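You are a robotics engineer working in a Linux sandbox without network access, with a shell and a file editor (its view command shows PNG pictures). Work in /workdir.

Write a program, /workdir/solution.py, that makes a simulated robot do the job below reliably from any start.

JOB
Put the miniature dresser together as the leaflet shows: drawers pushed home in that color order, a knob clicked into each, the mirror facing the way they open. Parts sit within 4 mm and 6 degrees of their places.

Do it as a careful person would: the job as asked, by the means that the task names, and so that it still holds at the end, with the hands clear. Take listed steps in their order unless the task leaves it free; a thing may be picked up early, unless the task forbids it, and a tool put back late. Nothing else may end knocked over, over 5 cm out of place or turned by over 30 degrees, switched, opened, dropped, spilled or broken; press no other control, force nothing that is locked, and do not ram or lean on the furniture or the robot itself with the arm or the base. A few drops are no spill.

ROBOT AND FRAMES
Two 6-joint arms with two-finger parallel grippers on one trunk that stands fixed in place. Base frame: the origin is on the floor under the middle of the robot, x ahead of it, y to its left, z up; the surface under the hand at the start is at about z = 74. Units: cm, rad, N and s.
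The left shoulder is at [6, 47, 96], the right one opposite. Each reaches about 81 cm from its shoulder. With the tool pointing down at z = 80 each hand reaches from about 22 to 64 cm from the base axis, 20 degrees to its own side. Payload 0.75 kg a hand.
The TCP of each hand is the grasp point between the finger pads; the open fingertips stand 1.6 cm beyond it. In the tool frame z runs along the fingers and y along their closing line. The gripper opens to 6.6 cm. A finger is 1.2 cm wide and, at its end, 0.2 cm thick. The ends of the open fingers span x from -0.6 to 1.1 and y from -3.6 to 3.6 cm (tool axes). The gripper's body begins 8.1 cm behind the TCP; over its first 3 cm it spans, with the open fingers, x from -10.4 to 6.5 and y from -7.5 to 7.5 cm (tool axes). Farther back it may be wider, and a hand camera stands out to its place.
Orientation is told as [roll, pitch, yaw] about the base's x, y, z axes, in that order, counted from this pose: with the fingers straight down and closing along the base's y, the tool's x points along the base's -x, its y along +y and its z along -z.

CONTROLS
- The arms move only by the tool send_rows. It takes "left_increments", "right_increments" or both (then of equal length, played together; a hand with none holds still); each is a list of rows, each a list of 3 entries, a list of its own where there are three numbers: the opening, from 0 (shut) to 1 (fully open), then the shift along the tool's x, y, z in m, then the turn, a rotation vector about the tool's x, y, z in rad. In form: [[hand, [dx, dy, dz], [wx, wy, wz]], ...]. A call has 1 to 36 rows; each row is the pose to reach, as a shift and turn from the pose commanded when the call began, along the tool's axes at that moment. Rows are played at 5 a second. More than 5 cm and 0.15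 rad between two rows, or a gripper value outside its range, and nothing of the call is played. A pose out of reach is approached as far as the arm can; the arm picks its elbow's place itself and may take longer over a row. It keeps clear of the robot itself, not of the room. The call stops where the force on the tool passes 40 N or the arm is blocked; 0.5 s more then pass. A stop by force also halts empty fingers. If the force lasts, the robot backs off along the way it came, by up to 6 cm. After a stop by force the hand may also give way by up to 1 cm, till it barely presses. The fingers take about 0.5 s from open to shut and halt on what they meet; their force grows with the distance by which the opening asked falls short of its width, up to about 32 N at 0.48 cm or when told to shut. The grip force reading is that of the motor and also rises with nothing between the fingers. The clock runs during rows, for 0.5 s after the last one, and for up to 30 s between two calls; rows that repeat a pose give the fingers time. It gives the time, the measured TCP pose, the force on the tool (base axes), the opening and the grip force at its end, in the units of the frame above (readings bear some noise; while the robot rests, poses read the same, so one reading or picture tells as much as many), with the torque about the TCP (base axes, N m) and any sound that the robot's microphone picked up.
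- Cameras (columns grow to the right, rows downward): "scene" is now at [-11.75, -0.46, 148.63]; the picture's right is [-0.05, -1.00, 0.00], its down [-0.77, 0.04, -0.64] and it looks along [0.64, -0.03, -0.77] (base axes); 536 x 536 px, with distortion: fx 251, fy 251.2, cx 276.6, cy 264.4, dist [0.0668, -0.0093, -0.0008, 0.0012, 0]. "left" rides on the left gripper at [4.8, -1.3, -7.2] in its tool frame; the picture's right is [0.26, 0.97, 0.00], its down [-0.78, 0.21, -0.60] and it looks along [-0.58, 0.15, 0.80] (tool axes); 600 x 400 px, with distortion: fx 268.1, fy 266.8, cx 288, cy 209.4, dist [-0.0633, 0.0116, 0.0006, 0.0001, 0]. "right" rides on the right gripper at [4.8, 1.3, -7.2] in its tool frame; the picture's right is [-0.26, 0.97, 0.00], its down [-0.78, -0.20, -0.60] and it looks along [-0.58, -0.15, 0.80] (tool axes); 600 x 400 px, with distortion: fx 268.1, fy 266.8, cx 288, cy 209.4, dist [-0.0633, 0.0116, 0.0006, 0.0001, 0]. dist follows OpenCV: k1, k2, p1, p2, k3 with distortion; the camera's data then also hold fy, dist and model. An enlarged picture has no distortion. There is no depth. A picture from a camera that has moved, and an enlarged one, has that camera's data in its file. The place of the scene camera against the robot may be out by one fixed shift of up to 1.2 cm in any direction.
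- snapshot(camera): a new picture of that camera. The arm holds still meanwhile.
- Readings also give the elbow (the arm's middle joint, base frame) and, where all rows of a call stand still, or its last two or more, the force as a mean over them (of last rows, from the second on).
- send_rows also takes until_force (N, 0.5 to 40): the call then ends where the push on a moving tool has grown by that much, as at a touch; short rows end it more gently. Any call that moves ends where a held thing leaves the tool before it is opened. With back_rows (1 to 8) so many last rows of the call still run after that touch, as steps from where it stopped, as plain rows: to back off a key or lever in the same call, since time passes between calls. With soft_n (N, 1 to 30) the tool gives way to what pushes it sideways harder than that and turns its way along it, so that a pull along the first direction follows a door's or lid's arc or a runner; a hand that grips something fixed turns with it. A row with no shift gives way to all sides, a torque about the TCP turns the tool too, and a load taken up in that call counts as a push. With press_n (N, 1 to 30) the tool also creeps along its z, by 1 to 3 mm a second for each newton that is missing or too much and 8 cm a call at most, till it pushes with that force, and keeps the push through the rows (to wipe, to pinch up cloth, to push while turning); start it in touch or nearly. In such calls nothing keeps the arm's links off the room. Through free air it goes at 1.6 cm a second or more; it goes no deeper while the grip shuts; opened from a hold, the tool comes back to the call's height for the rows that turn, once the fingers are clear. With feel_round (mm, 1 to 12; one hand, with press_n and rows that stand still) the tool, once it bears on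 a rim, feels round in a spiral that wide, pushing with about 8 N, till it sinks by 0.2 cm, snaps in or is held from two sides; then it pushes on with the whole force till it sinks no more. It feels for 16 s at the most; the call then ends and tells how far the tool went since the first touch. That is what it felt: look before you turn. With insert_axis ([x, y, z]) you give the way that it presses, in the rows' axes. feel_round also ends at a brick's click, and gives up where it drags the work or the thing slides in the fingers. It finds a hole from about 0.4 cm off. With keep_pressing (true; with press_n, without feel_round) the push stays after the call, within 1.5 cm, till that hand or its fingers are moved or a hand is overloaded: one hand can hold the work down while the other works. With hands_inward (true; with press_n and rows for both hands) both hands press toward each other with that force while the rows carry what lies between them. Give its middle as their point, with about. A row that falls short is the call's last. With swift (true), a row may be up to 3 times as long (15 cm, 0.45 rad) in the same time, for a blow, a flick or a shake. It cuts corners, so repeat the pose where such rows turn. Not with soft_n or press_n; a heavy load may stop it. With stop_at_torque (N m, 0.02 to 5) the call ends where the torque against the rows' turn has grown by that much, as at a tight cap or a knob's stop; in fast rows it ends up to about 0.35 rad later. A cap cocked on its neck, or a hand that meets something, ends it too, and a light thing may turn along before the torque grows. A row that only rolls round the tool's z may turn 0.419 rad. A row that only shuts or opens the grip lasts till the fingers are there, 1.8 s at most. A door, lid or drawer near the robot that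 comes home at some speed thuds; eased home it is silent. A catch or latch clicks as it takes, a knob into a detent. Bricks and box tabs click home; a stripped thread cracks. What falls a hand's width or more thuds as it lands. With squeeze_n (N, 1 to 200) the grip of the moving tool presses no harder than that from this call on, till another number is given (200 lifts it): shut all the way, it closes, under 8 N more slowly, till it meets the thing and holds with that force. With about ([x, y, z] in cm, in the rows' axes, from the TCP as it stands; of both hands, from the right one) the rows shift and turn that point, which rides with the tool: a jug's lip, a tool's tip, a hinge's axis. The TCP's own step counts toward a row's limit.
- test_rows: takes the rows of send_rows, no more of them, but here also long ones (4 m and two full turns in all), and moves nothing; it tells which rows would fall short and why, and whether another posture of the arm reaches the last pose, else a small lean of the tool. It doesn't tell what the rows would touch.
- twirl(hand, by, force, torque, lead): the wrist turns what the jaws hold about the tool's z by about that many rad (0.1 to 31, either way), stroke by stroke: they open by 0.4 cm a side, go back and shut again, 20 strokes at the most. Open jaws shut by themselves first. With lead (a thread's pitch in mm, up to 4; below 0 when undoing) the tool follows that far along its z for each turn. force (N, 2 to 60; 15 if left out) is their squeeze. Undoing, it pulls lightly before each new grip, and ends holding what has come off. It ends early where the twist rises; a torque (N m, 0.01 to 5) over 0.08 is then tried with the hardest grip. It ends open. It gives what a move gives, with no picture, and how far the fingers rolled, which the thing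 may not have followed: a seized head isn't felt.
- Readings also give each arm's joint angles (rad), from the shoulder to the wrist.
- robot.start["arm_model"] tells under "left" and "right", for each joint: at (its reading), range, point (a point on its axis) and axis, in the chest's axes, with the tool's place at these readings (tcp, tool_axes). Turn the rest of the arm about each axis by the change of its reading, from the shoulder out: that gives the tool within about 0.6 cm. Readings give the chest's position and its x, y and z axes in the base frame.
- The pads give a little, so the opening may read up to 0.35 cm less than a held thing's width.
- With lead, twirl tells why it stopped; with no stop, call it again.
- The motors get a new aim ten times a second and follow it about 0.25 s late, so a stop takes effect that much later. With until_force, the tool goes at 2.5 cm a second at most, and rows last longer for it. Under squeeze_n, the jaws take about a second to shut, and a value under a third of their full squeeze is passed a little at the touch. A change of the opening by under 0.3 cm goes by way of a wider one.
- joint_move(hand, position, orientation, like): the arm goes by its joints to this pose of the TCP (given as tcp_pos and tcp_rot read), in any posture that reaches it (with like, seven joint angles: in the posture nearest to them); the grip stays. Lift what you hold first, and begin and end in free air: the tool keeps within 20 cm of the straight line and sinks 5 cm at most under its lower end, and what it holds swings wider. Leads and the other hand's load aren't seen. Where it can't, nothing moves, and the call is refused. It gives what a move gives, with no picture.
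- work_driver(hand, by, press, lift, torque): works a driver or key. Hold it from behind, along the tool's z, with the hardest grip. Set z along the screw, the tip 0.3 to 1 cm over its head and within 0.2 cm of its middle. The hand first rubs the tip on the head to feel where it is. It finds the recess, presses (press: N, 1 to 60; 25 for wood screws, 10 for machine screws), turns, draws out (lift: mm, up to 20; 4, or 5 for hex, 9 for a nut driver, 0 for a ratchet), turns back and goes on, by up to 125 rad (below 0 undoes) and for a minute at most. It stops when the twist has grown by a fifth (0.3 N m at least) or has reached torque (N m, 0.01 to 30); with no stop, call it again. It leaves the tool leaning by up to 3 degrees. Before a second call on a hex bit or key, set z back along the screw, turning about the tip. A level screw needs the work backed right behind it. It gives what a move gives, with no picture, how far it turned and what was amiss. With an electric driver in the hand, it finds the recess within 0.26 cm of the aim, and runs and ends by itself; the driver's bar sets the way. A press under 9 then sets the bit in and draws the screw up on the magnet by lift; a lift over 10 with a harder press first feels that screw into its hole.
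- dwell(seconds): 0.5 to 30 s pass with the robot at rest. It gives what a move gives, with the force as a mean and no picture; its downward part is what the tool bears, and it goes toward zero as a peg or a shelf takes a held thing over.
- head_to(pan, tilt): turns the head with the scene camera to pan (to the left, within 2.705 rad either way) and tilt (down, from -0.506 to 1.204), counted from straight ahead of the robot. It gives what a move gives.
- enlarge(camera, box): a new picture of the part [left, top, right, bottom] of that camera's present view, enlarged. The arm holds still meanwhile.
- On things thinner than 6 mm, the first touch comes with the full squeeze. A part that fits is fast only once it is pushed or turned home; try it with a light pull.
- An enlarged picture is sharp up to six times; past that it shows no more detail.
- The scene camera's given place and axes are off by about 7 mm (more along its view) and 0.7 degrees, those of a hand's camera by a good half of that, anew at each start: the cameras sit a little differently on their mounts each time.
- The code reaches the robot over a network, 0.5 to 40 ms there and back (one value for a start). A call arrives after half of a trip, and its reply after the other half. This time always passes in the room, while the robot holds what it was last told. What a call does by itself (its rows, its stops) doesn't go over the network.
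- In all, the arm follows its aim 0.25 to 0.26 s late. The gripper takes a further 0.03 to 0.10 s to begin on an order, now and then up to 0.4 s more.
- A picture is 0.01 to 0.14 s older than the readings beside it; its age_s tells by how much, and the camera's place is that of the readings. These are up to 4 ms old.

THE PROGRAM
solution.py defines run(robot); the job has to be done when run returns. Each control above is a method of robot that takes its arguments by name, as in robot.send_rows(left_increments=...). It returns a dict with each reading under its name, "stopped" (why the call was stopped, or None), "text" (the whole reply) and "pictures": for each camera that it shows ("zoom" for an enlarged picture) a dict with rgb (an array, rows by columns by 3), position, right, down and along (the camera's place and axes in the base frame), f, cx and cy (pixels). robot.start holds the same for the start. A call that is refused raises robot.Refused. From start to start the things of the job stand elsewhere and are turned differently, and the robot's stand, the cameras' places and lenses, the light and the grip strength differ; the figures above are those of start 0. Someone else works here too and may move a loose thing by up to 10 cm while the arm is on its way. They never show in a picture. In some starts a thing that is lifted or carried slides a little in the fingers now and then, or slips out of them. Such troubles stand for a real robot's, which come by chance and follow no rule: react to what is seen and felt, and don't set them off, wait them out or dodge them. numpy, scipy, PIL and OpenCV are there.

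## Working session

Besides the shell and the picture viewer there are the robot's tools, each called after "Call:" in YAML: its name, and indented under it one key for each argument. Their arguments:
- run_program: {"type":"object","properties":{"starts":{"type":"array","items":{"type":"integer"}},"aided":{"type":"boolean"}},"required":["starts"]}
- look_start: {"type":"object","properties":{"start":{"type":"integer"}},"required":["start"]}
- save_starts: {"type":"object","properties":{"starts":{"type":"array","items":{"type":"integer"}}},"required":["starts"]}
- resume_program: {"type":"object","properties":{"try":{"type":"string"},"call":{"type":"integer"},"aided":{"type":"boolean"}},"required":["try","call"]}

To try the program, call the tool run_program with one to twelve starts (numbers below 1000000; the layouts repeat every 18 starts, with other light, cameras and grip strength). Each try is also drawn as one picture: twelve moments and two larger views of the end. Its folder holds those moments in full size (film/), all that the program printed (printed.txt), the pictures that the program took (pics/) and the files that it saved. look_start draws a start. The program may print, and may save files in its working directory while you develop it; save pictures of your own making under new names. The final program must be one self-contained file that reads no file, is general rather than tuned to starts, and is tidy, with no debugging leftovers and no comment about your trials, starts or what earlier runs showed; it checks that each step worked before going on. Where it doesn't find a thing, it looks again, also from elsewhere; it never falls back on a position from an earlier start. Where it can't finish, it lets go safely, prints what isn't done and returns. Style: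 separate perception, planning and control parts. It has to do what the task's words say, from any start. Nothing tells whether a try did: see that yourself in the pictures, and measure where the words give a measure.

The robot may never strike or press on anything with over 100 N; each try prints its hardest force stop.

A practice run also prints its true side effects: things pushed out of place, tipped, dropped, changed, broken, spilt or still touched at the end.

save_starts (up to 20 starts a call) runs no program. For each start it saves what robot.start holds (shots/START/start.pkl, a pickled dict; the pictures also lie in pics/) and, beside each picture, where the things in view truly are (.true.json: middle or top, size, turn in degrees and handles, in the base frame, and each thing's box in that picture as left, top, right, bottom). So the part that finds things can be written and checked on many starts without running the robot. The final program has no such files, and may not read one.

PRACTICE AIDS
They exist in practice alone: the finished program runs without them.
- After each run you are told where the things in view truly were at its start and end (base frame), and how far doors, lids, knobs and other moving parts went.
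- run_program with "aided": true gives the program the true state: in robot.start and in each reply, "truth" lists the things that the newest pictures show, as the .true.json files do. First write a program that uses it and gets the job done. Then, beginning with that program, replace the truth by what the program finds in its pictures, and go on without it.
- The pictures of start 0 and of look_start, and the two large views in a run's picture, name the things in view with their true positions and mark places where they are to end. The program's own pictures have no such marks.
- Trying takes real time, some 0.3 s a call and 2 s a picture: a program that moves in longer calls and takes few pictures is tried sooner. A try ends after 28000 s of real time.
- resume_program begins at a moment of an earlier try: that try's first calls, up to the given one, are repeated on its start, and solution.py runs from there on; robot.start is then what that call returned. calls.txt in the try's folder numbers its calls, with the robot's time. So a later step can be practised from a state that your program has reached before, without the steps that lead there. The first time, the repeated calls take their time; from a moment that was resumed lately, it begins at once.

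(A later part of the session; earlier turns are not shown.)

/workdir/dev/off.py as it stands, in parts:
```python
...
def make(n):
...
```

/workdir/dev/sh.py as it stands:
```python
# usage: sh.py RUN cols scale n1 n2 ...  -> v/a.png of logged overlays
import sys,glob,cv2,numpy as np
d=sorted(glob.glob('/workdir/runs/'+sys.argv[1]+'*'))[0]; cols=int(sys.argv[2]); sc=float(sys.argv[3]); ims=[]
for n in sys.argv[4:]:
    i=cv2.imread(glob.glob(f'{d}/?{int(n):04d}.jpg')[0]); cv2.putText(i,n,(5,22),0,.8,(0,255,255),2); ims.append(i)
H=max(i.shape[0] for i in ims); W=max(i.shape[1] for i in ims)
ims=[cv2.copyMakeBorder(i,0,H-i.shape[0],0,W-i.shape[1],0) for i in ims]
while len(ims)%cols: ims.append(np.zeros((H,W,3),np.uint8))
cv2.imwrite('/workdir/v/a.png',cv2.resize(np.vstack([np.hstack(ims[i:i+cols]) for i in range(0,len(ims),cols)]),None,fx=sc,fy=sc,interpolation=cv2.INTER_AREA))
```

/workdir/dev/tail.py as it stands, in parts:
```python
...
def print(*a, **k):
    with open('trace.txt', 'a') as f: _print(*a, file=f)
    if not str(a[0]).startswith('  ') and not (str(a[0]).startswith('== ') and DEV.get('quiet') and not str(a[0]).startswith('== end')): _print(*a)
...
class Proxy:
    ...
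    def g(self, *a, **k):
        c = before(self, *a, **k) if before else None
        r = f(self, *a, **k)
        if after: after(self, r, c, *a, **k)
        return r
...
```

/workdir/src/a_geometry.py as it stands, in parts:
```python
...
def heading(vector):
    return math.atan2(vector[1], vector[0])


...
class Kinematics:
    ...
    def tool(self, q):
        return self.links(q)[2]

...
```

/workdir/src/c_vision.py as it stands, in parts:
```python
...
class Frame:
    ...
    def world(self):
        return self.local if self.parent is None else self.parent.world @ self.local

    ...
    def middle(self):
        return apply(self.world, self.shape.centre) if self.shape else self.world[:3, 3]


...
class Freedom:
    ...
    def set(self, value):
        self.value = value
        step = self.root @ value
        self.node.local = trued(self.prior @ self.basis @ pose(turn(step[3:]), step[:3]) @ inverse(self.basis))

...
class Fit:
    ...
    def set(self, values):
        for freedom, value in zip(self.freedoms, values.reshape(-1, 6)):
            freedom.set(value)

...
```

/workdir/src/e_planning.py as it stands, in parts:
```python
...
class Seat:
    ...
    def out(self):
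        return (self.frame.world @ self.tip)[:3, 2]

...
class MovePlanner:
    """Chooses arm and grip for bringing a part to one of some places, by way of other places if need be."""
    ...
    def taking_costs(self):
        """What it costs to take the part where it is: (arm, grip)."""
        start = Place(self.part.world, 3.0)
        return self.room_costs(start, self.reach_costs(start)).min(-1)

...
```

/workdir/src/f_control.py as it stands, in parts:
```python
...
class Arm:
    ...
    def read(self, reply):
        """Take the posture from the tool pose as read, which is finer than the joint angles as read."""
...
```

```bash
cd /workdir; sed -n 254,303p src/d_finding.py; python dev/sh.py 025_start21 1 0.9 315 325
```

```text
        """All that a hand has to keep off."""
        return self.known + self.clutter + [Frame(LEAFLETS_ON_SILL, self.sill, LEAFLETS)] * (self.sill in self.known)

    def family(self, part):
        return [body for body in self.known if body.under(part)]

    def anchors(self):
        return [body for body in self.known if body not in (self.bench, self.sill)]

    def forget(self, part):
        """The part is not where it was thought to be. What was fitted into it is kept with it."""
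        part.attach(None)
        self.known = [body for body in self.known if not body.under(part)]

    def remember(self, part):
        self.known += [body for body in self.parts if body.under(part) and body not in self.known]

    def find_rack(self, view, robot):
        """The rack with the shelves and the mirror in it; it also gives a first measure of the camera's place."""
        upright = spin(Z, -np.pi / 2)
        riders = [self.mirror, *self.shelves]
        for rider, x in zip(riders, RACK_SLOTS):
            rider.parent = self.rack
            rider.local = shift(x, 0, 0.25) @ upright if rider is self.mirror else shift(x, 0, 0.2 + DEPTH / 2) @ upright @ spin(X, -np.pi / 2)
        search = Search(view, self.known + robot)
        for yaws, seed in itertools.product(((0,), range(0, 360, 15)), list(search.seeds(RACK, 5))):
            poses = [resting(RACK, Z, math.radians(yaw), view.on_level(seed, TABLE + 3)[0]) for yaw in yaws]
            if search.best(self.rack, poses, riders, 4, [Freedom(view.camera, 1, 0.7)]) > Search.FAIR:
                self.known += [self.rack, *riders, self.sill]
                self.adjust(view, robot, (14, 7))
                return True
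        return False

    def adjust(self, view, robot, reaches=()):
        """Fit the scene camera's place and all resting things together."""
        bodies = self.anchors()
        freedoms = [Freedom(view.camera, 1, 0.7)] + [sliding(body, 1, 2) for body in bodies if body.parent is None]
        Fit([view], bodies, freedoms, self.known + robot).run(reaches).polish()
        self.bench.put(shift(self.rack.middle[0] - EDGE_BEFORE_RACK, 0, TABLE))
        self.sill.put(shift(self.rack.middle[0] + SILL_BEHIND_RACK, self.rack.middle[1], TABLE))

    def check(self, view, robot):
        """Follow the loose parts that have shifted a little, and forget those that the view shows to be gone."""
        for part in self.loose():
            scenery, bodies = self.known + robot, self.family(part)
            if coverage(view, part, [body for body in scenery if not body.under(part)])[1] < 0.3:
                continue
            fit = Fit([view], bodies, [sliding(part, 0.3, 2, 0.03)], scenery).solve()
            score = quality(fit, *bodies)
            if score is None or score < Search.FAIR - 0.1:
```

View /workdir/v/a.png

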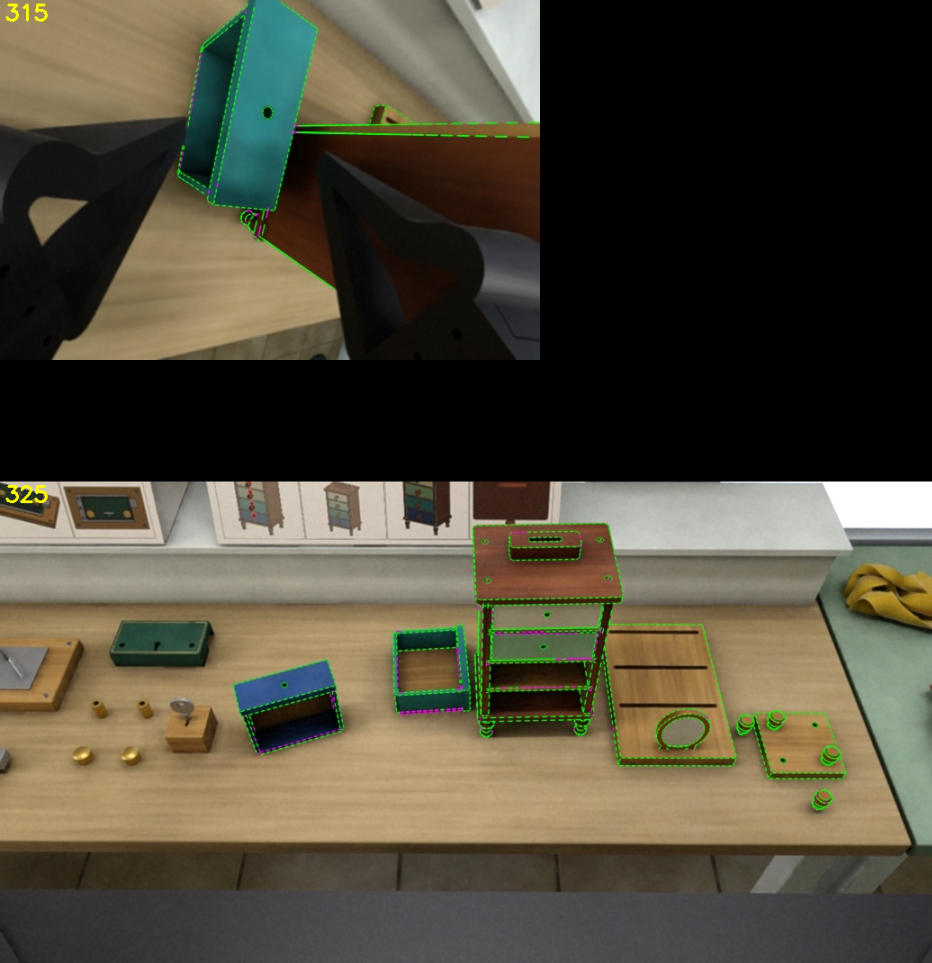

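```bash
cd /workdir; cat dev/off.py dev/dry.py dev/ed.py; cat src/a_geometry.py | sed -n 1,191p
```

```text
# offline planning on true layouts
exec(open('/workdir/dev/ld.py').read())
import copy
def truth_of(s):
    L=[t for f in sorted(glob.glob(f'/workdir/shots/{s}/pics/*.true.json')) for t in json.load(open(f))['things']]
    p=f'/workdir/runs/006_start{s}/survey.pkl'; out=[]
    if os.path.exists(p):
        t=pickle.load(open(p,'rb'))['truth']; L+=t if isinstance(t,list) else t['things']
    for t in L:
        if not any(u['name']==t['name'] and np.linalg.norm(np.array(u['centre'])-t['centre'])<1 for u in out): out.append(t)
    return out
class Fake:
    def __init__(s,n): s.start=pickle.load(open(f'/workdir/shots/{n}/start.pkl','rb'))
def park(W):
    for a in W.arms:
        a.q=a.motors.solve(pose(TOOL_DOWN,np.multiply(W.PARK,(1,-a.motors.sign,1))))[0]; a.aim=a.q.copy(); a.place_frames()
def make(n):
    job=Job(Fake(n)); S=job.scene; park(job.worker); knobs=iter(S.knobs)
    for t in truth_of(n):
        nm=t['name']; c=np.array(t['centre']); R=turn(Z*np.radians(t.get('yaw',0)))
        b=None
        if 'miniature' in nm:
            b=S.carcass
            if t['tilt']>45: R=R@turn(-X*np.radians(t['tilt']))
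        elif 'dresser top' in nm: b=S.top
        elif 'drawer' in nm: b=[d for d in S.drawers if d.name in nm][0]; R=R@turn(-X*np.pi/2)
        elif 'copper knob' in nm:
            b=next(knobs)
            if t['tilt']>170: R=R@turn(X*np.pi)
            elif t['tilt']>20: R=resting(KNOB,KNOB.stances[2][0],np.radians(t['yaw']),c)[:3,:3]
        elif 'mirror' in nm:
            b=S.mirror; S.rack.put(shift(c[0]+8.88,c[1],74)); S.holder.put(shift(c[0]+1.03,c[1]-14.5,74)); S.sill.put(shift(c[0]+8.88+14.6,c[1],74)); S.bench.put(shift(c[0]+8.88-20.5,0,74))
            for s,x in zip(S.shelves,RACK_SLOTS[1:]): s.put(S.rack.world@shift(x,0,.2+DEPTH/2)@spin(Z,-np.pi/2)@spin(X,-np.pi/2))
            S.known+=[S.rack,S.holder,S.sill,*S.shelves]
        if b: b.put(pose(R,c-R@b.shape.centre)); S.known.append(b)
    r=S.rack.world[:3,3]; C=S.CELLS
    S.bare=(C[...,0]>r[0]-19.8)&(C[...,0]<r[0]+15)&(C[...,1]>r[1]-25)&(Obstacles([S.rack,S.holder]).distance(np.insert(C,2,74.5,-1))>.8)
    S.clutter=[Frame(shift(r[0]+x,r[1]+y,74),None,Shape('clutter',[block((0,a),(0,b),(0,7.5),UNKNOWN)])) for x,y,a,b in ((-10,53,8,25),(1,57,11,22))]
    return job
# dry run of the real Job on true layouts with a perfect robot and no cameras
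exec(open('/workdir/dev/off.py').read())
LOG=[]
def play(self,aims,**k):
    rows,aims=self.rows(aims); self.q=aims[-1].copy(); self.aim=self.q.copy(); Arm.nrows+=len(rows)
    bad=~np.isfinite(strain(self.model,np.array(aims)))
    if bad.any(): LOG.append('!strain(%s)'%sys._getframe(3).f_code.co_name)
    if self.opening>0 or self.grip is None: self.width=self.opening
    if self.held is not None and self.held.shape is KNOB and self.held.world[2,3]>79 and sys._getframe(4).f_code.co_name=='click_in': self.snaps+=1
    self.place_frames()
Arm.nrows=0; Arm.play=play; Servos.lag=lambda s,q,w:np.zeros(6); Servos.learn=lambda *a:None; Arm.synchronise=lambda s:None
def fingers(self,o,squeeze=200):
    self.opening=o; self.width=sys._getframe(1).f_locals['grip'].width if o==0 else o; self.place_frames()
Arm.set_fingers=fingers
Eyes.look=lambda *a,**k:True; Eyes.survey=lambda s:None; Eyes.search_by_hand=lambda *a:None
Worker.get_ready=lambda s:None; Worker.calibrate=lambda s,a:None
sd=Worker.sight_drawer
def sight_drawer(s,arm,d,seat,spread):
    if spread==.4: d.local=seat.frame.local
    return seat.offset(d)[2]
Worker.sight_drawer=sight_drawer
pl=Worker.plan
def plan(s,part,*a,**k):
    t=time.time(); m=pl(s,part,*a,**k); dt=time.time()-t
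    LOG.append(part.name[:2]+m.arm.side[0].upper()+('' if m.last else '*')+('(%.0fs)'%dt if dt>8 else '')); return m
Worker.plan=plan
def dry(n,prep=None):
    job=make(n); job.robot.Refused=KeyError; S=job.scene; LOG.clear(); t=time.time(); Arm.nrows=0
    for k in S.knobs:
        if k not in S.known: k.put(holder_places(S.holder)[S.knobs.index(k)]); S.known.append(k)
    if prep: prep(job)
    job.MOST_SETBACKS=1; job.run()
    print(n,'site',job.site.x,job.site.y,' '.join(LOG),'rows',Arm.nrows,'%.0fs'%(time.time()-t),flush=True)
    return job
if __name__=='__main__':
    for n in map(int,sys.argv[1:]): dry(n)
def sub(f,a,b,c=1):
    f='/workdir/'+(f if '/' in f else {'a':'src/a_geometry.py','b':'src/b_shapes.py','c':'src/c_vision.py','d':'src/d_finding.py','e':'src/e_planning.py','f':'src/f_control.py','g':'src/g_skills.py','h':'src/h_job.py','t':'dev/tail.py'}[f])
    s=open(f).read(); assert s.count(a)>=1,('NOT FOUND',f,a); assert c==0 or s.count(a)==1,('MANY',f,a); open(f,'w').write(s.replace(a,b))
def cut(f,a,b,new):
    "replace from the start of a up to (not including) b"
    f='/workdir/'+(f if '/' in f else {'a':'src/a_geometry.py','b':'src/b_shapes.py','c':'src/c_vision.py','d':'src/d_finding.py','e':'src/e_planning.py','f':'src/f_control.py','g':'src/g_skills.py','h':'src/h_job.py','t':'dev/tail.py'}[f])
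    s=open(f).read(); assert s.count(a)==1,('A',s.count(a),a); i=s.index(a); j=s.index(b,i+1) if b else len(s); open(f,'w').write(s[:i]+new+s[j:])
import copy
import itertools
import math
from contextlib import suppress
from functools import partial

import cv2
import numpy as np
from scipy.spatial import ConvexHull
from scipy.spatial.transform import Rotation

# ======================================================================================
# Geometry (centimetres and radians; poses are 4 x 4 matrices in the base frame)
# ======================================================================================

X, Y, Z = np.eye(3)
TABLE = 74.0


def unit(v):
    v = np.asarray(v, float)
    return v / (np.linalg.norm(v, axis=-1, keepdims=True) + 1e-12)


def norm(v):
    return float(np.linalg.norm(v))


def skew(v):
    return np.array([[0, -v[2], v[1]], [v[2], 0, -v[0]], [-v[1], v[0], 0]], float)


def turn(vector):
    """Rotation matrix of a rotation vector."""
    angle = norm(vector)
    if angle < 1e-12:
        return np.eye(3)
    k = skew(np.asarray(vector) / angle)
    return np.eye(3) + math.sin(angle) * k + (1 - math.cos(angle)) * k @ k


def turn_vector(matrix):
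    return cv2.Rodrigues(np.ascontiguousarray(matrix[:3, :3], float))[0].ravel()


def pose(rotation=None, position=(0, 0, 0)):
    matrix = np.eye(4)
    if rotation is not None:
        matrix[:3, :3] = rotation
    matrix[:3, 3] = position
    return matrix


def shift(x=0.0, y=0.0, z=0.0):
    return pose(None, (x, y, z))


def spin(axis, angle):
    return pose(turn(np.asarray(axis) * angle))


def inverse(matrix):
    return pose(matrix[:3, :3].T, -matrix[:3, :3].T @ matrix[:3, 3])


def trued(matrix):
    """The pose with the rounding errors of its rotation taken out."""
    u, _, v = np.linalg.svd(matrix[:3, :3])
    return pose(u @ v, matrix[:3, 3])


def apply(matrix, points):
    return np.asarray(points) @ matrix[:3, :3].T + matrix[:3, 3]


def frame(z_axis, x_hint, position=(0, 0, 0)):
    """Pose with this z axis and an x axis as near to the hint as can be."""
    z_axis = unit(z_axis)
    x_axis = unit(np.asarray(x_hint, float) - z_axis * np.dot(x_hint, z_axis))
    return pose(np.c_[x_axis, np.cross(z_axis, x_axis), z_axis], position)


def moved(matrix, step):
    """The pose shifted by step[:3] and turned about its own origin by step[3:] (base axes)."""
    return pose(turn(step[3:]) @ matrix[:3, :3], matrix[:3, 3] + step[:3])


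def difference(target, source):
    """The step for which moved(source, step) is the target."""
    return np.r_[target[:3, 3] - source[:3, 3], turn_vector(target[:3, :3] @ source[:3, :3].T)]


def gap(a, b):
    """Distance and angle between two poses."""
    step = difference(a, b)
    return norm(step[:3]), norm(step[3:])


def apply_each(matrices, points):
    """The same points (n, 3) under each of many poses: (..., n, 3)."""
    return np.einsum("...ij,nj->...ni", matrices[..., :3, :3], points) + matrices[..., None, :3, 3]


def line(start, end, step=1.5, turn_step=0.1):
    """Poses along the straight way from start (left out) to end."""
    delta = difference(end, start)
    count = max(1, math.ceil(max(norm(delta[:3]) / step, norm(delta[3:]) / turn_step)))
    return [moved(start, delta * k / count) for k in range(1, count + 1)]


def heading(vector):
    return math.atan2(vector[1], vector[0])


def wrap(angle):
    return (angle + np.pi) % (2 * np.pi) - np.pi


# ======================================================================================
# Arm kinematics
# ======================================================================================

UPPER_ARM, ELBOW_OFFSET, FOREARM, HAND = math.hypot(6, 30), math.atan2(6, 30), 30.0, 20.0
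FLANGE = np.array([[0, 0, 1], [0, 1, 0], [-1, 0, 0]], float)
TOOL_DOWN = np.diag([-1.0, 1.0, -1.0])
JOINT_LOW = np.array([-2.9, -1.7, ELBOW_OFFSET + 0.2, -2.95, 0.2, -2.95])
JOINT_HIGH = np.array([2.9, 1.15, 2.95, 2.95, 2.1, 2.95])


def axis_turns(axis, angles):
    """Rotation matrices about a base axis (0, 1 or 2) for an array of angles."""
    cos, sin = np.cos(angles), np.sin(angles)
    i, j = (axis + 1) % 3, (axis + 2) % 3
    out = np.zeros(np.shape(angles) + (3, 3))
    out[..., axis, axis] = 1
    out[..., i, i], out[..., j, j], out[..., i, j], out[..., j, i] = cos, cos, -sin, sin
    return out


class Kinematics:
    """Closed-form kinematics of one arm. All methods take single postures or arrays of them."""

    def __init__(self, side, chest):
        self.side = side
        self.sign = 1.0 if side == "right" else -1.0
        self.shoulder = np.asarray(chest, float) + (6.0, -47.0 * self.sign, 0.0)

    def from_reading(self, angles):
        s = self.sign
        return np.asarray(angles, float)[[0, 1, 3, 4, 5, 6]] * (s, 1, 1, s, 1, s)

    def to_reading(self, q):
        s = self.sign
        return np.insert(q * (s, 1, 1, s, 1, s), 2, 0.0)

    def links(self, q):
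        """Elbow point, wrist point, tool pose and the six joint axes."""
        q = np.asarray(q, float)
        waist = axis_turns(2, q[..., 0])
        elbow = self.shoulder + waist @ axis_turns(1, q[..., 1]) @ (6.0, 0.0, 30.0)
        forearm = waist @ axis_turns(1, q[..., 1] + q[..., 2] - np.pi / 2)
        wrist = elbow + FOREARM * forearm[..., 0]
        rolled = forearm @ axis_turns(0, q[..., 3])
        hand = rolled @ axis_turns(1, q[..., 4]) @ axis_turns(0, q[..., 5])
        tool = np.zeros(q.shape[:-1] + (4, 4))
        tool[..., :3, :3], tool[..., :3, 3], tool[..., 3, 3] = hand @ FLANGE, wrist + HAND * hand[..., 0], 1
        axes = np.stack([waist[..., 2], waist[..., 1], waist[..., 1], forearm[..., 0], rolled[..., 1], hand[..., 0]], -2)
        return elbow, wrist, tool, axes

    def tool(self, q):
        return self.links(q)[2]

    def jacobian(self, q):
        elbow, wrist, tool, axes = self.links(q)
        pivots = np.array([self.shoulder, self.shoulder, elbow, wrist, wrist, wrist])
        return np.c_[np.cross(axes, tool[:3, 3] - pivots), axes].T

    def solve(self, tool):
        """Joint angles for tool poses (elbow up, wrist bent forward) and whether they are within reach."""
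        tool = np.asarray(tool, float)
        wrist = tool[..., :3, 3] - HAND * tool[..., :3, 2] - self.shoulder
        out, up = np.hypot(wrist[..., 0], wrist[..., 1]), wrist[..., 2]
        cos = (out ** 2 + up ** 2 - UPPER_ARM ** 2 - FOREARM ** 2) / (2 * UPPER_ARM * FOREARM)
        bend = np.arccos(np.clip(cos, -1, 1))
        lean = np.arctan2(out, up) - np.arctan2(FOREARM * np.sin(bend), UPPER_ARM + FOREARM * np.cos(bend))
        waist = np.arctan2(wrist[..., 1], wrist[..., 0])
        forearm = axis_turns(2, waist) @ axis_turns(1, lean + bend - np.pi / 2)
        m = np.swapaxes(forearm, -1, -2) @ tool[..., :3, :3] @ FLANGE.T
        q = np.stack([waist, lean - ELBOW_OFFSET, bend + ELBOW_OFFSET, np.arctan2(m[..., 1, 0], -m[..., 2, 0]),
                      np.arccos(np.clip(m[..., 0, 0], -1, 1)), np.arctan2(m[..., 0, 1], m[..., 0, 2])], -1)
        return q, ((q > JOINT_LOW) & (q < JOINT_HIGH)).all(-1)
```

```bash
cd /workdir; cat > dev/t46.py <<'E'
exec(open('/workdir/dev/off.py').read())
for n in range(18):
    job=make(n); S=job.scene; W=job.worker; out=[]
    for d in S.drawers:
        P=MovePlanner(S,W.arms,d); P.others=[b for b in P.others if b not in S.drawers+S.knobs and b is not S.carcass]
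        c=P.taking_costs().min(0); gc=np.array([g.cost for g in P.grips]); w=np.array([g.width for g in P.grips])
        pit=np.array([np.degrees(np.arcsin(g.tool[1,1]*np.sign(g.tool[2,1]))) for g in P.grips]).round()
        g1=(c+gc)[w==4.0].min(); g2=(c+gc)[w==0.4].min()
        s='%s(%.0f,%.0f,%4.0f) G1 %.1f G2 %.1f'%(d.name[:2],*d.middle[:2],np.degrees(heading(d.world[:,2])),g1,g2)
        if min(g1,g2)>4.5: s+=' P['+' '.join('%d:%.1f'%(p,c[(w==4.1)&(pit==p)].min()) for p in sorted(set(pit[w==4.1])) if np.isfinite(c[(w==4.1)&(pit==p)].min()))+']'
        out.append(s)
    print(n,'sill %.0f'%S.sill.world[0,3],' | '.join(out))
E
python dev/t46.py
```

```text
0 sill 57 cr(45,15,  54) G1 0.2 G2 0.7 | gr(40,29, 132) G1 0.0 G2 1.8 | te(53,27, 150) G1 0.5 G2 inf | bl(34,16,-155) G1 0.0 G2 1.4
1 sill 57 cr(53,12, -12) G1 inf G2 inf P[-26:0.4 -18:0.8 -10:2.2] | gr(33,26, -82) G1 0.1 G2 0.6 | te(49,23,  82) G1 0.2 G2 1.9 | bl(40,15, -86) G1 0.1 G2 0.9
2 sill 57 cr(46,2,  59) G1 0.4 G2 0.7 | gr(30,-2,-153) G1 0.1 G2 3.4 | te(51,16, 166) G1 0.5 G2 0.5 | bl(36,15,   0) G1 0.0 G2 inf
3 sill 62 cr(46,-7,-178) G1 0.1 G2 0.4 | gr(58,19,-171) G1 inf G2 0.5 | te(50,4,  92) G1 0.4 G2 0.5 | bl(42,20,-159) G1 0.1 G2 0.4
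4 sill 57 cr(52,12, -81) G1 0.2 G2 inf | gr(35,33, -35) G1 0.1 G2 0.8 | te(46,26, 171) G1 0.0 G2 0.5 | bl(36,17, -88) G1 0.0 G2 1.0
5 sill 57 cr(52,13,  78) G1 0.2 G2 1.1 | gr(33,21,   1) G1 0.0 G2 0.8 | te(52,32,   6) G1 inf G2 inf P[-26:0.1 -18:0.1 -10:0.1] | bl(39,3,-161) G1 0.3 G2 0.8
6 sill 57 cr(50,-2,  11) G1 0.7 G2 inf | gr(32,24,  57) G1 0.0 G2 1.2 | te(45,18,  78) G1 0.1 G2 1.7 | bl(50,31,  66) G1 0.6 G2 inf
7 sill 57 cr(33,-0,  -3) G1 0.1 G2 inf | gr(49,30,  85) G1 0.4 G2 inf | te(51,12,  34) G1 0.3 G2 inf | bl(38,19,-107) G1 0.0 G2 0.6
8 sill 57 cr(49,22,  66) G1 0.5 G2 1.7 | gr(34,30, -90) G1 0.3 G2 0.5 | te(46,34, -91) G1 0.4 G2 inf | bl(39,11, -52) G1 0.0 G2 2.0
9 sill 57 cr(49,13,  -2) G1 0.1 G2 inf | gr(34,25,   0) G1 0.0 G2 1.0 | te(49,26, -16) G1 0.1 G2 inf | bl(37,12, -19) G1 0.0 G2 inf
10 sill 62 cr(36,14, 127) G1 0.0 G2 0.8 | gr(48,20, 168) G1 0.0 G2 0.5 | te(55,19,  11) G1 0.2 G2 inf | bl(45,-0, 180) G1 0.3 G2 0.5
11 sill 62 cr(58,16,  73) G1 0.5 G2 inf | gr(46,30,  22) G1 0.0 G2 inf | te(58,28,   8) G1 inf G2 inf P[-26:0.4 -18:0.5 -10:1.1] | bl(40,17, -10) G1 0.1 G2 inf
12 sill 62 cr(56,17,   0) G1 0.6 G2 inf | gr(43,28, 168) G1 0.0 G2 0.8 | te(59,29,-173) G1 inf G2 0.5 | bl(38,7,  28) G1 0.3 G2 0.7
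13 sill 62 cr(36,30, 145) G1 0.1 G2 1.6 | gr(33,14, -11) G1 0.0 G2 1.2 | te(47,39,  38) G1 0.0 G2 inf | bl(48,22, -66) G1 0.0 G2 inf
14 sill 57 cr(50,21, -91) G1 0.1 G2 2.5 | gr(34,37,  87) G1 0.1 G2 inf | te(47,34, 132) G1 0.1 G2 2.2 | bl(36,20,  97) G1 0.0 G2 0.6
15 sill 62 cr(46,19, 110) G1 0.0 G2 0.6 | gr(46,30, 124) G1 0.0 G2 0.8 | te(58,19,   5) G1 inf G2 inf P[-26:0.5 -18:0.9] | bl(36,-0, -35) G1 0.2 G2 inf
16 sill 57 cr(53,4, 130) G1 2.0 G2 2.3 | gr(47,26,  99) G1 0.1 G2 inf | te(34,14,  89) G1 0.0 G2 0.9 | bl(30,27,  11) G1 0.1 G2 0.6
17 sill 62 cr(54,21, -74) G1 0.1 G2 inf | gr(35,33,  40) G1 0.1 G2 1.0 | te(51,32,-152) G1 0.1 G2 0.4 | bl(38,15,-150) G1 0.1 G2 0.6
```

```bash
cd /workdir; sed -n '/^== 10 fit the blue drawer  #394/,/^== 11/p' runs/025_start25/trace.txt | cut -c1-200 | head -50; python dev/sh.py 025_start25 2 0.62 396 397 403 405 2>&1 | tail -1; ls runs/025_start25 | grep -E '^l0(39|40|41).*jpg'
```

```text
== 10 fit the blue drawer  #394 t=601 real=1042
   plan blue left last=True from [32. 18. 79.] along [ 0.21  0.68 -0.7 ] to [39. -7. 82.] along [ 0.71  0.02 -0.71] cam [-0.71 -0.02 -0.71] 0.3s
   #396 look l 0.86/189 hand 0.04 0.3 | blue q0.84 0.05 0.1  1.1s 
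   #399 fingers (0,) -> 0.32
   #403 look l 0.83/353 0.84/443 hand 0.10 0.6 | blue q0.83 1.08 12.0 | carcass q0.82 0.10 0.2  5.5s WIDE
        seen [-0.21  0.64 11.28 11.27  0.65 -0.01]
   #404 guide [ 0.05  0.29 10.04  0.2   0.22  0.32] [-7.1, 17.9, 2.2] w0.32
   #406 look l 0.82/319 0.85/323 hand 0.08 0.2 | blue q0.63 0.01 0.1 | carcass q0.89 0.05 0.3  2.8s 
        seen [ 0.05  0.35 10.08  0.27  0.24  0.54]
   #407 guide [ 0.11  0.22  9.23 -0.08  0.16  0.04] [-7.2, 18.0, 1.4] w0.32
   #408 guide [-0.08  0.4   9.93 -0.18 -0.12  0.06] [7.6, -19.5, -4.6] w0.32
   #409 guide [ 0.04  0.37  9.28  0.08 -0.19  0.15] [-6.6, 18.2, 0.9] w0.32
   #410 guide [-0.04  0.25  9.97 -0.01  0.01  0.1 ] [7.5, -20.2, -4.1] w0.32
   #411 guide [-0.1   0.12  9.3   0.08 -0.01  0.25] [-6.5, 17.7, 0.8] w0.32
   #412 guide [-0.01  0.4   9.86  0.08 -0.18 -0.07] [7.0, -19.1, -5.2] w0.32
   #413 guide [ 0.07  0.22  9.24 -0.27 -0.18 -0.05] [-7.7, 18.0, 0.7] w0.32
   #414 guide [ 0.15  0.04  7.78  0.02 -0.33 -0.31] [-8.9, 15.7, -1.2] w0.32
   #416 look l 0.80/347 0.83/274 hand 0.03 0.3 | blue q0.63 0.01 0.2 | carcass q0.87 0.08 0.7  2.6s 
        seen [ 0.08 -0.07  7.75 -0.2  -0.8  -0.23]
   #417 guide [ 0.54  0.23  6.82 -0.06 -0.74 -0.06] [-9.4, 18.7, 2.6] w0.32
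   #419 look l 0.78/351 0.84/279 hand 0.09 0.1 | blue q0.56 0.01 0.1 | carcass q0.83 0.25 3.1  3.0s 
        seen [ 0.21  0.15  7.13  1.55 -3.07 -0.03]
fit the blue drawer: the blue drawer sticks
== 10 fit the blue drawer  #419 t=642 real=1126 c50
   #426 survey missing [] moved [] 3.0s
   plan blue left last=False from [ 26.  42. 110.] along [-0.04  0.07 -1.  ] to [33. 19. 79.] along [-0.75 -0.38 -0.54] cam [-0.49 -0.24  0.84] 0.1s
   #429 look l 0.81/166 hand 0.00 0.0 | blue q0.79 0.04 0.6  1.2s 
   #431 fingers (2.2,) -> 2.22
   #433 look l 0.89/204 hand 0.07 0.5 | blue q0.85 0.12 0.1  1.2s 
   #437 survey missing [] moved [] 3.3s
   plan blue left last=True from [33. 19. 79.] along [-0.63 -0.32 -0.71] to [40. -7. 82.] along [ 0.7   0.05 -0.71] cam [-0.71 -0.05 -0.71] 0.3s
   #439 look l 0.87/196 hand 0.01 0.3 | blue q0.84 0.06 0.1  1.2s 
   #442 fingers (0,) -> 0.32
   #446 look l 0.79/331 0.81/448 hand 0.12 0.7 | blue q0.74 0.08 0.2 | carcass q0.77 0.10 0.4  3.1s 
        seen [-0.02 -0.18 11.85 -0.69  0.28 -0.  ]
   #447 guide [ 0.09  0.17 10.26 -0.04 -0.05  0.17] [-5.8, 17.8, 2.1] w0.32
   #449 look l 0.76/338 0.81/450 hand 0.04 0.3 | blue q0.74 0.00 0.0 | carcass q0.79 0.06 0.4  2.6s 
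        seen [ 0.06  0.15 10.25 -0.34 -0.01  0.19]
   #450 guide [ 0.1   0.26  9.22 -0.2  -0.04  0.24] [-5.9, 18.5, 3.0] w0.32
   #451 guide [-0.09  0.2   9.9  -0.22  0.11 -0.1 ] [7.6, -20.5, -5.6] w0.32
   #452 guide [ 0.02  0.27  9.26 -0.11 -0.07  0.06] [-5.4, 15.9, 1.1] w0.32
   #453 guide [ 0.17  0.41  7.51  0.02 -0.13  0.3 ] [2.2, -11.6, -6.8] w0.30
   #455 look l 0.78/345 0.81/421 hand 0.09 0.2 | blue q0.70 0.01 0.1 | carcass q0.84 0.07 0.4  2.8s 
        seen [ 0.14  0.32  7.51 -0.12 -0.47  0.35]
   #456 guide [ 0.1   0.12  5.4   0.07  0.12 -0.05] [-8.2, 20.5, 2.5] w0.30
   #458 look l 0.74/259 0.81/390 hand 0.04 0.3 | blue q0.67 0.01 0.1 | carcass q0.84 0.06 0.5  3.0s 
        seen [ 0.05  0.09  5.42 -0.12 -0.14  0.1 ]
   #459 fingers (2.2,) -> 2.22
   #464 look r 0.82/171 0.77/673 hand 0.03 0.2 | blue q0.86 0.22 1.8 | carcass q0.80 0.10 0.3  3.0s 
   #469 look r 0.82/317 0.77/501 hand 0.05 0.3 | blue q0.89 0.71 0.3 | carcass q0.83 0.44 1.0  2.5s 
IndexError: list index out of range
l0390.jpg
l0396.jpg
l0403.jpg
l0406.jpg
l0416.jpg
l0419.jpg
```

```bash
cd /workdir; python dev/sh.py 025_start25 1 0.95 403 416 419
```

```text
(no output)
```

View /workdir/v/a.png

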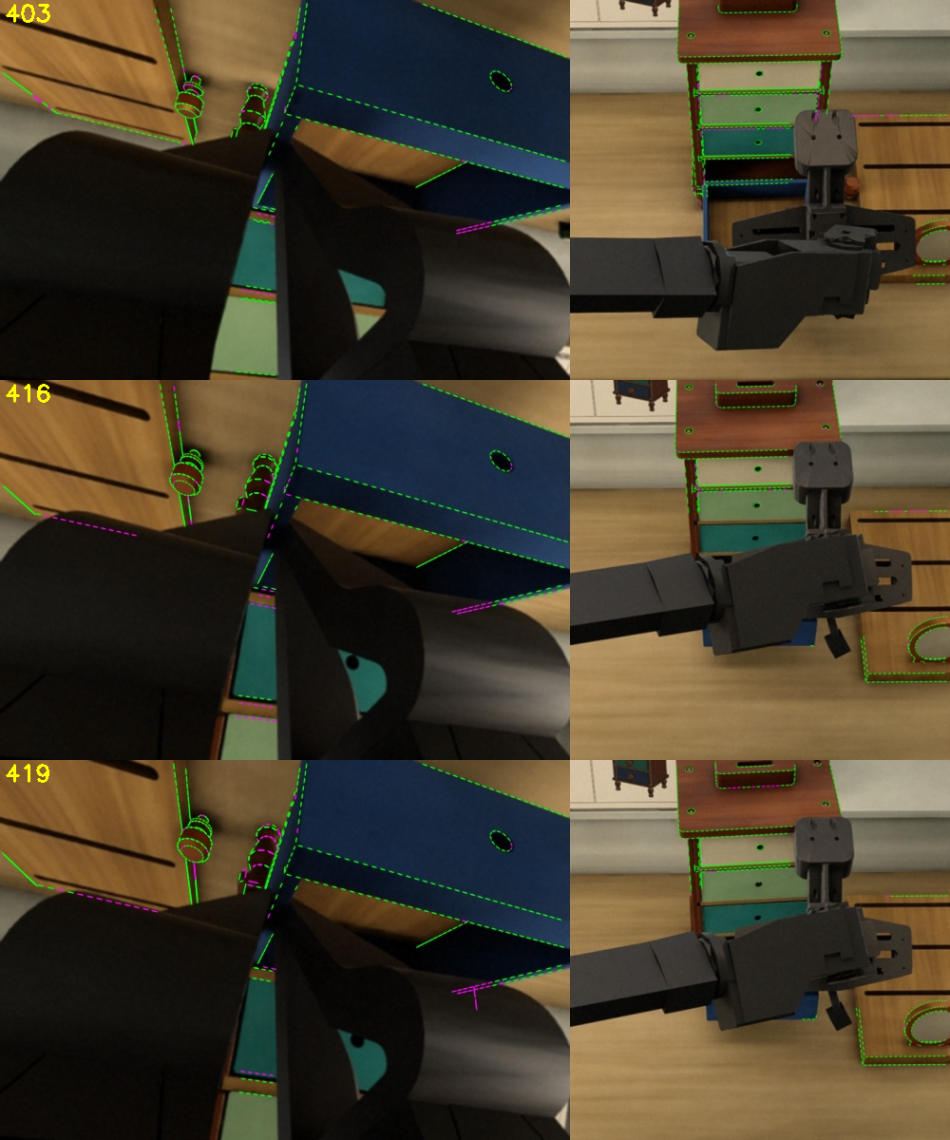

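```bash
cd /workdir; grep -E -A6 'plan cream' runs/024_start1/trace.txt | cut -c1-200 | head -30; grep -E 'look.*WIDE' runs/024_start*/trace.txt runs/025_start*/trace.txt | cut -c1-200;  grep -E 'FAIL' runs/024_start*/trace.txt runs/025_start*/trace.txt | cut -c1-200
```

```text
   plan cream left last=True from [53. 12. 83.] along [ 0.17 -0.03 -0.98] to [35. -3. 94.] along [0.99 0.01 0.17] cam [ 0. -1.  0.] 2.9s
   #246 look l 0.84/266 hand 0.05 0.1 | cream q0.93 0.04 0.3  2.4s 
   #251 fingers (0,) -> 4.19
   #256 look l 0.83/326 0.87/567 hand 0.05 0.2 | cream q0.82 0.09 0.7 | carcass q0.83 0.06 0.2  3.7s 
        seen [ 0.1  -0.31 11.71 -1.03 -0.01 -0.28]
   #257 guide [-0.13 -0.1  10.04 -0.24  0.2   0.03] [-1.5, 10.4, 3.0] w4.16
   #261 steer [-0.03  0.14 10.12  1.16 -0.41 -0.23] [0.8, -0.9, 3.5] w4.16
runs/024_start1/trace.txt:   #379 look l 0.82/364 0.80/680 hand 0.04 0.3 | teal q0.81 1.27 11.7 | carcass q0.84 0.22 0.2  4.3s WIDE
runs/024_start1/trace.txt:   #441 look l 0.87/135 0.76/804 hand 0.03 0.3 | blue q0.78 1.29 11.2 | carcass q0.83 0.07 0.2  6.2s WIDE
runs/024_start2/trace.txt:   #302 look r 0.83/302 0.83/569 hand 0.07 0.3 | green q0.89 0.74 7.6 | carcass q0.85 0.04 0.3  4.2s WIDE
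runs/024_start2/trace.txt:   #348 look r 0.67/305 0.84/477 hand 0.06 0.3 | teal q0.49 0.58 8.1 | carcass q0.87 0.27 0.9  4.7s WIDE
runs/024_start2/trace.txt:   #352 look r 0.87/335 0.84/478 hand 0.06 0.2 | teal q0.86 0.62 6.9 | carcass q0.88 0.02 0.9  3.8s WIDE
runs/024_start2/trace.txt:   #367 look r 0.84/308 0.82/550 hand 0.06 0.2 | teal q0.85 0.89 8.5 | carcass q0.85 0.06 0.1  4.1s WIDE
runs/024_start2/trace.txt:   #424 look l 0.83/135 0.75/664 hand 0.04 0.3 | blue q0.77 1.08 9.6 | carcass q0.81 0.17 0.3  4.6s WIDE
runs/024_start2/trace.txt:   #820 look r 0.92/56 0.77/776 hand 0.13 0.2 | mirror q0.62 0.99 2.6 | carcass q0.70 0.21 0.1  5.5s WIDE
runs/025_start25/trace.txt:   #403 look l 0.83/353 0.84/443 hand 0.10 0.6 | blue q0.83 1.08 12.0 | carcass q0.82 0.10 0.2  5.5s WIDE
runs/025_start26/trace.txt:   #358 look l 0.64/277 0.90/275 hand 0.26 0.3 | teal q0.78 0.03 0.3 | carcass q0.93 0.10 0.3  6.2s WIDE
runs/024_start1/trace.txt:   #432 look l FAIL hand 0.00 0.0 | blue q0.00 0.00 0.0 | carcass q0.00 0.00 0.0  6.2s 
runs/024_start2/trace.txt:   #337 look r FAIL hand 0.00 0.0 | teal q0.00 0.00 0.0 | carcass q0.00 0.00 0.0  4.9s 
runs/024_start2/trace.txt:   #673 look r FAIL hand 0.00 0.0 | knob q0.00 0.00 0.0 | carcass q0.00 0.00 0.0 | blue q0.00 0.00 0.0  3.7s 
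runs/024_start2/trace.txt:   #685 look r FAIL hand 0.00 0.0 | knob q0.00 0.00 0.0 | carcass q0.00 0.00 0.0 | blue q0.00 0.00 0.0  4.0s 
runs/024_start2/trace.txt:   #697 look r FAIL hand 0.00 0.0 | knob q0.00 0.00 0.0 | carcass q0.00 0.00 0.0 | blue q0.00 0.00 0.0  3.8s 
runs/024_start2/trace.txt:   #708 look r FAIL hand 0.00 0.0 | knob q0.00 0.00 0.0 | carcass q0.00 0.00 0.0 | blue q0.00 0.00 0.0  4.0s 
runs/024_start2/trace.txt:   #719 look r FAIL hand 0.00 0.0 | knob q0.00 0.00 0.0 | carcass q0.00 0.00 0.0 | blue q0.00 0.00 0.0  4.3s 
runs/024_start2/trace.txt:   #730 look r FAIL hand 0.00 0.0 | knob q0.00 0.00 0.0 | carcass q0.00 0.00 0.0 | blue q0.00 0.00 0.0  3.4s 
runs/024_start8/trace.txt:   #281 look r FAIL hand 0.00 0.0 | shelf q0.00 0.00 0.0  1.8s 
runs/025_start25/trace.txt:   #584 look r FAIL hand 0.00 0.0 | knob q0.00 0.00 0.0 | carcass q0.00 0.00 0.0 | teal q0.00 0.00 0.0  14.3s 
runs/025_start26/trace.txt:   #439 look r FAIL hand 0.00 0.0 | knob q0.00 0.00 0.0  1.8s 
```

```bash
cd /workdir; sed -n "/^== 11/,/^== 14/p" runs/025_start25/trace.txt | cut -c1-170 | grep -v 'fingers'
```

```text
== 11 fit the cream drawer's knob  #478 t=734 real=1296
   plan knob right last=True from [ 39. -28.  77.] along [ 0.07 -0.16 -0.98] to [39. -2. 94.] along [ 0.98  0.12 -0.16] cam [ 0.2  -0.37  0.91] 1.9s
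   #480 look r 0.86/257 hand 0.07 0.3 | knob q0.81 0.04 0.0  1.2s 
   #488 look l 0.90/174 hand 0.16 0.3 | carcass q0.91 0.10 0.1  1.8s 
   #494 look r 0.86/353 0.72/322 hand 0.29 0.7 | knob q0.74 0.16 0.3 | carcass q0.78 0.29 0.8 | cream q0.92 0.08 0.4  3.0s 
        seen [-0.27 -0.18  2.51  0.07  0.23 -0.28]
   #495 guide [-0.18 -0.06  1.62  0.17  0.43  0.29] [-1.7, -8.6, 2.3] w1.56
   #497 look r 0.81/313 0.72/317 hand 0.08 0.2 | knob q0.73 0.01 0.0 | carcass q0.77 0.10 0.8 | cream q0.89 0.03 0.2  2.6s 
        seen [-0.07 -0.1   1.57  0.14  0.68 -0.09]
   #498 guide [ 0.08 -0.02  0.96 -0.08 -0.16 -0.12] [-2.2, -10.1, 2.8] w1.56
   #499 guide [ 0.24 -0.05  1.52  0.01 -0.54  0.1 ] [3.6, 10.7, -6.3] w1.56
   #500 guide [-0.12  0.01  1.   -0.1  -0.05 -0.11] [-4.2, -10.0, 2.7] w1.56
   #501 guide [ 0.28 -0.12  1.58 -0.2  -0.26  0.17] [3.5, 9.6, -4.7] w1.56
   #502 guide [-0.03 -0.02  0.96 -0.22  0.25 -0.08] [-4.5, -9.8, 2.9] w1.56
   #503 guide [-0.08 -0.08  0.15 -0.03  0.08 -0.03] [-4.0, -10.0, 2.3] w1.56
   #505 look r 0.76/277 0.77/276 hand 0.06 0.2 | knob q0.71 0.01 0.2 | carcass q0.85 0.19 0.5 | cream q0.97 0.07 0.1  2.7s 
        seen [-0.08 -0.09  0.25  0.06  0.29  0.06]
   #506 guide [-0.16 -0.15 -0.1  -0.03  0.42  0.31] [-5.7, -10.2, 2.3] w1.56
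   #507 TEXT heard: snap
   #507 guide [-0.17 -0.18 -0.18 -0.16  0.33  0.26] [-6.5, -7.9, 0.7] w1.56
   #514 look r 0.80/449 0.76/429 hand 0.10 0.5 | cream q0.79 0.13 0.3 | carcass q0.75 0.10 0.3  3.3s 
   #519 survey missing [] moved [] 3.1s
== 12 fit the green drawer's knob  #519 t=796 real=1411
   plan knob right last=True from [ 35. -27.  77.] along [-0.    0.64 -0.77] to [39. -2. 90.] along [ 0.76  0.04 -0.65] cam [0.64 0.03 0.76] 7.3s
   #521 look r 0.68/576 hand 0.07 0.3 | knob q0.77 0.04 0.1  2.6s 
   #528 look l 0.92/155 hand 0.12 0.2 | carcass q0.92 0.14 0.1  1.7s 
   #534 look r 0.81/618 0.71/332 hand 0.22 0.5 | knob q0.87 0.10 0.2 | carcass q0.70 0.17 0.5 | green q0.82 0.17 0.9  3.7s 
        seen [ 0.01  0.24  2.69 -0.77 -0.63 -0.3 ]
   #535 guide [-0.07  0.12  1.54 -0.22 -0.13  0.05] [-4.3, -11.9, 0.9] w1.56
   #537 look r 0.77/486 0.74/309 hand 0.13 0.2 | knob q0.85 0.00 0.2 | carcass q0.75 0.09 0.5 | green q0.78 0.02 0.1  3.1s 
        seen [-0.14  0.15  1.6   0.07 -0.27 -0.1 ]
   #538 guide [0.03 0.13 0.97 0.24 0.1  0.05] [-5.5, -10.9, 1.2] w1.56
   #539 guide [-0.13  0.    1.45 -0.12  0.18  0.09] [4.5, 11.8, -3.7] w1.56
   #540 guide [ 0.08 -0.12  1.05  0.07 -0.28 -0.28] [-5.3, -10.9, 1.4] w1.56
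   #541 guide [-0.16 -0.04  1.49  0.13 -0.05  0.27] [5.7, 12.3, -4.0] w1.56
   #542 guide [-0.   -0.08  0.96 -0.2  -0.1   0.03] [-4.9, -11.2, 1.1] w1.56
   #543 guide [-0.2   0.1   1.55  0.01  0.15  0.11] [6.0, 12.2, -4.1] w1.56
   #544 guide [ 0.01  0.09  1.02  0.12 -0.18  0.02] [-4.2, -11.8, 0.2] w1.56
   #545 guide [-0.04  0.05  0.11  0.14 -0.08 -0.34] [-4.7, -12.5, 1.5] w1.56
   #547 look r 0.71/438 0.76/284 hand 0.25 0.4 | knob q0.85 0.01 0.3 | carcass q0.67 0.05 0.6 | green q0.88 0.08 0.4  3.6s 
        seen [-0.17 -0.18  0.24 -0.57  0.53 -0.39]
   #548 TEXT heard: snap
   #548 guide [ 0.   -0.09 -0.02  0.32  0.3   0.11] [-10.0, -15.7, 2.8] w1.56
   #555 look r 0.71/513 0.82/281 hand 0.24 0.5 | green q0.68 0.13 0.4 | carcass q0.77 0.12 0.6  3.8s 
   #560 survey missing [] moved [] 4.1s
== 13 fit the teal drawer's knob  #560 t=864 real=1571
   plan knob right last=True from [ 43. -12.  77.] along [-0.    0.64 -0.77] to [40. -2. 86.] along [ 0.76  0.03 -0.64] cam [0.64 0.03 0.76] 1.9s
   #562 look r 0.68/304 hand 0.19 0.2 | knob q0.79 0.06 0.3  1.8s 
   #569 look l 0.93/153 hand 0.09 0.2 | carcass q0.93 0.15 0.0  1.7s 
   #575 look r 0.84/510 0.73/491 hand 0.12 0.7 | knob q0.85 0.12 0.6 | carcass q0.72 0.19 0.5 | teal q0.87 0.07 0.5  3.8s 
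        seen [-0.15 -0.01  2.71  0.73  0.16 -0.3 ]
   #576 guide [ 0.01 -0.14  1.65  0.05  0.2   0.14] [-5.0, -11.4, 2.6] w1.56
   #578 look r 0.80/483 0.72/441 hand 0.10 0.2 | knob q0.87 0.01 0.1 | carcass q0.72 0.08 0.6 | teal q0.79 0.03 0.2  3.2s 
        seen [ 0.09 -0.18  1.72  0.01  0.18  0.21]
   #579 guide [ 0.05 -0.13  0.99  0.02  0.18  0.1 ] [-5.3, -11.3, 2.8] w1.56
   #580 guide [ 0.02 -0.    1.68 -0.1  -0.02  0.19] [4.9, 12.4, -4.9] w1.56
   #581 guide [-0.03  0.07  0.99  0.2   0.24  0.05] [-4.0, -9.7, 2.9] w1.56
   #582 guide [-0.1  -0.07  0.25 -0.18  0.23  0.05] [-4.9, -11.1, 3.1] w1.56
   #584 look r FAIL hand 0.00 0.0 | knob q0.00 0.00 0.0 | carcass q0.00 0.00 0.0 | teal q0.00 0.00 0.0  14.3s 
   #585 guide [ 0.1  -0.13  2.03 -0.09 -0.23  0.12] [4.9, 12.0, -5.8] w1.56
   #587 look r 0.84/403 0.73/463 hand 0.08 0.3 | knob q0.88 0.00 0.1 | carcass q0.72 0.10 0.5 | teal q0.89 0.10 0.5  3.1s 
        seen [-0.   -0.21  2.14  0.29 -0.27  0.16]
   #588 guide [-0.09  0.09  1.6   0.28  0.01 -0.13] [-1.5, -1.9, -5.2] w1.56
   #590 look r 0.82/414 0.74/418 hand 0.03 0.3 | knob q0.86 0.00 0.0 | carcass q0.73 0.07 0.5 | teal q0.91 0.03 0.2  2.6s 
        seen [-0.06  0.1   1.59  0.45 -0.18 -0.05]
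   #591 guide [-0.05 -0.17  1.   -0.11  0.19  0.24] [-4.0, -10.2, 1.9] w1.56
   #592 guide [ 0.26  0.07  1.45 -0.09 -0.02  0.29] [4.7, 12.2, -5.8] w1.56
   #593 guide [ 0.01  0.05  1.01 -0.01 -0.03 -0.14] [-5.3, -11.0, 2.9] w1.56
   #594 guide [-0.08 -0.06  0.11 -0.18  0.51  0.05] [-5.2, -10.0, 2.5] w1.56
   #596 look r 0.81/375 0.76/375 hand 0.08 0.1 | knob q0.80 0.01 0.1 | carcass q0.72 0.09 0.6 | teal q0.94 0.12 0.5  2.7s 
        seen [ 0.01 -0.05  0.2  -0.16  1.02  0.12]
   #597 TEXT heard: snap
   #597 guide [-0.04 -0.06  0.   -0.14  0.13 -0.06] [-8.9, -14.3, 5.4] w1.56
   #604 look r 0.81/449 0.75/421 hand 0.06 0.4 | teal q0.71 0.06 0.4 | carcass q0.73 0.19 0.2  2.6s 
   #609 survey missing [] moved [] 2.9s
== 14 fit the blue drawer's knob  #609 t=950 real=1772
```

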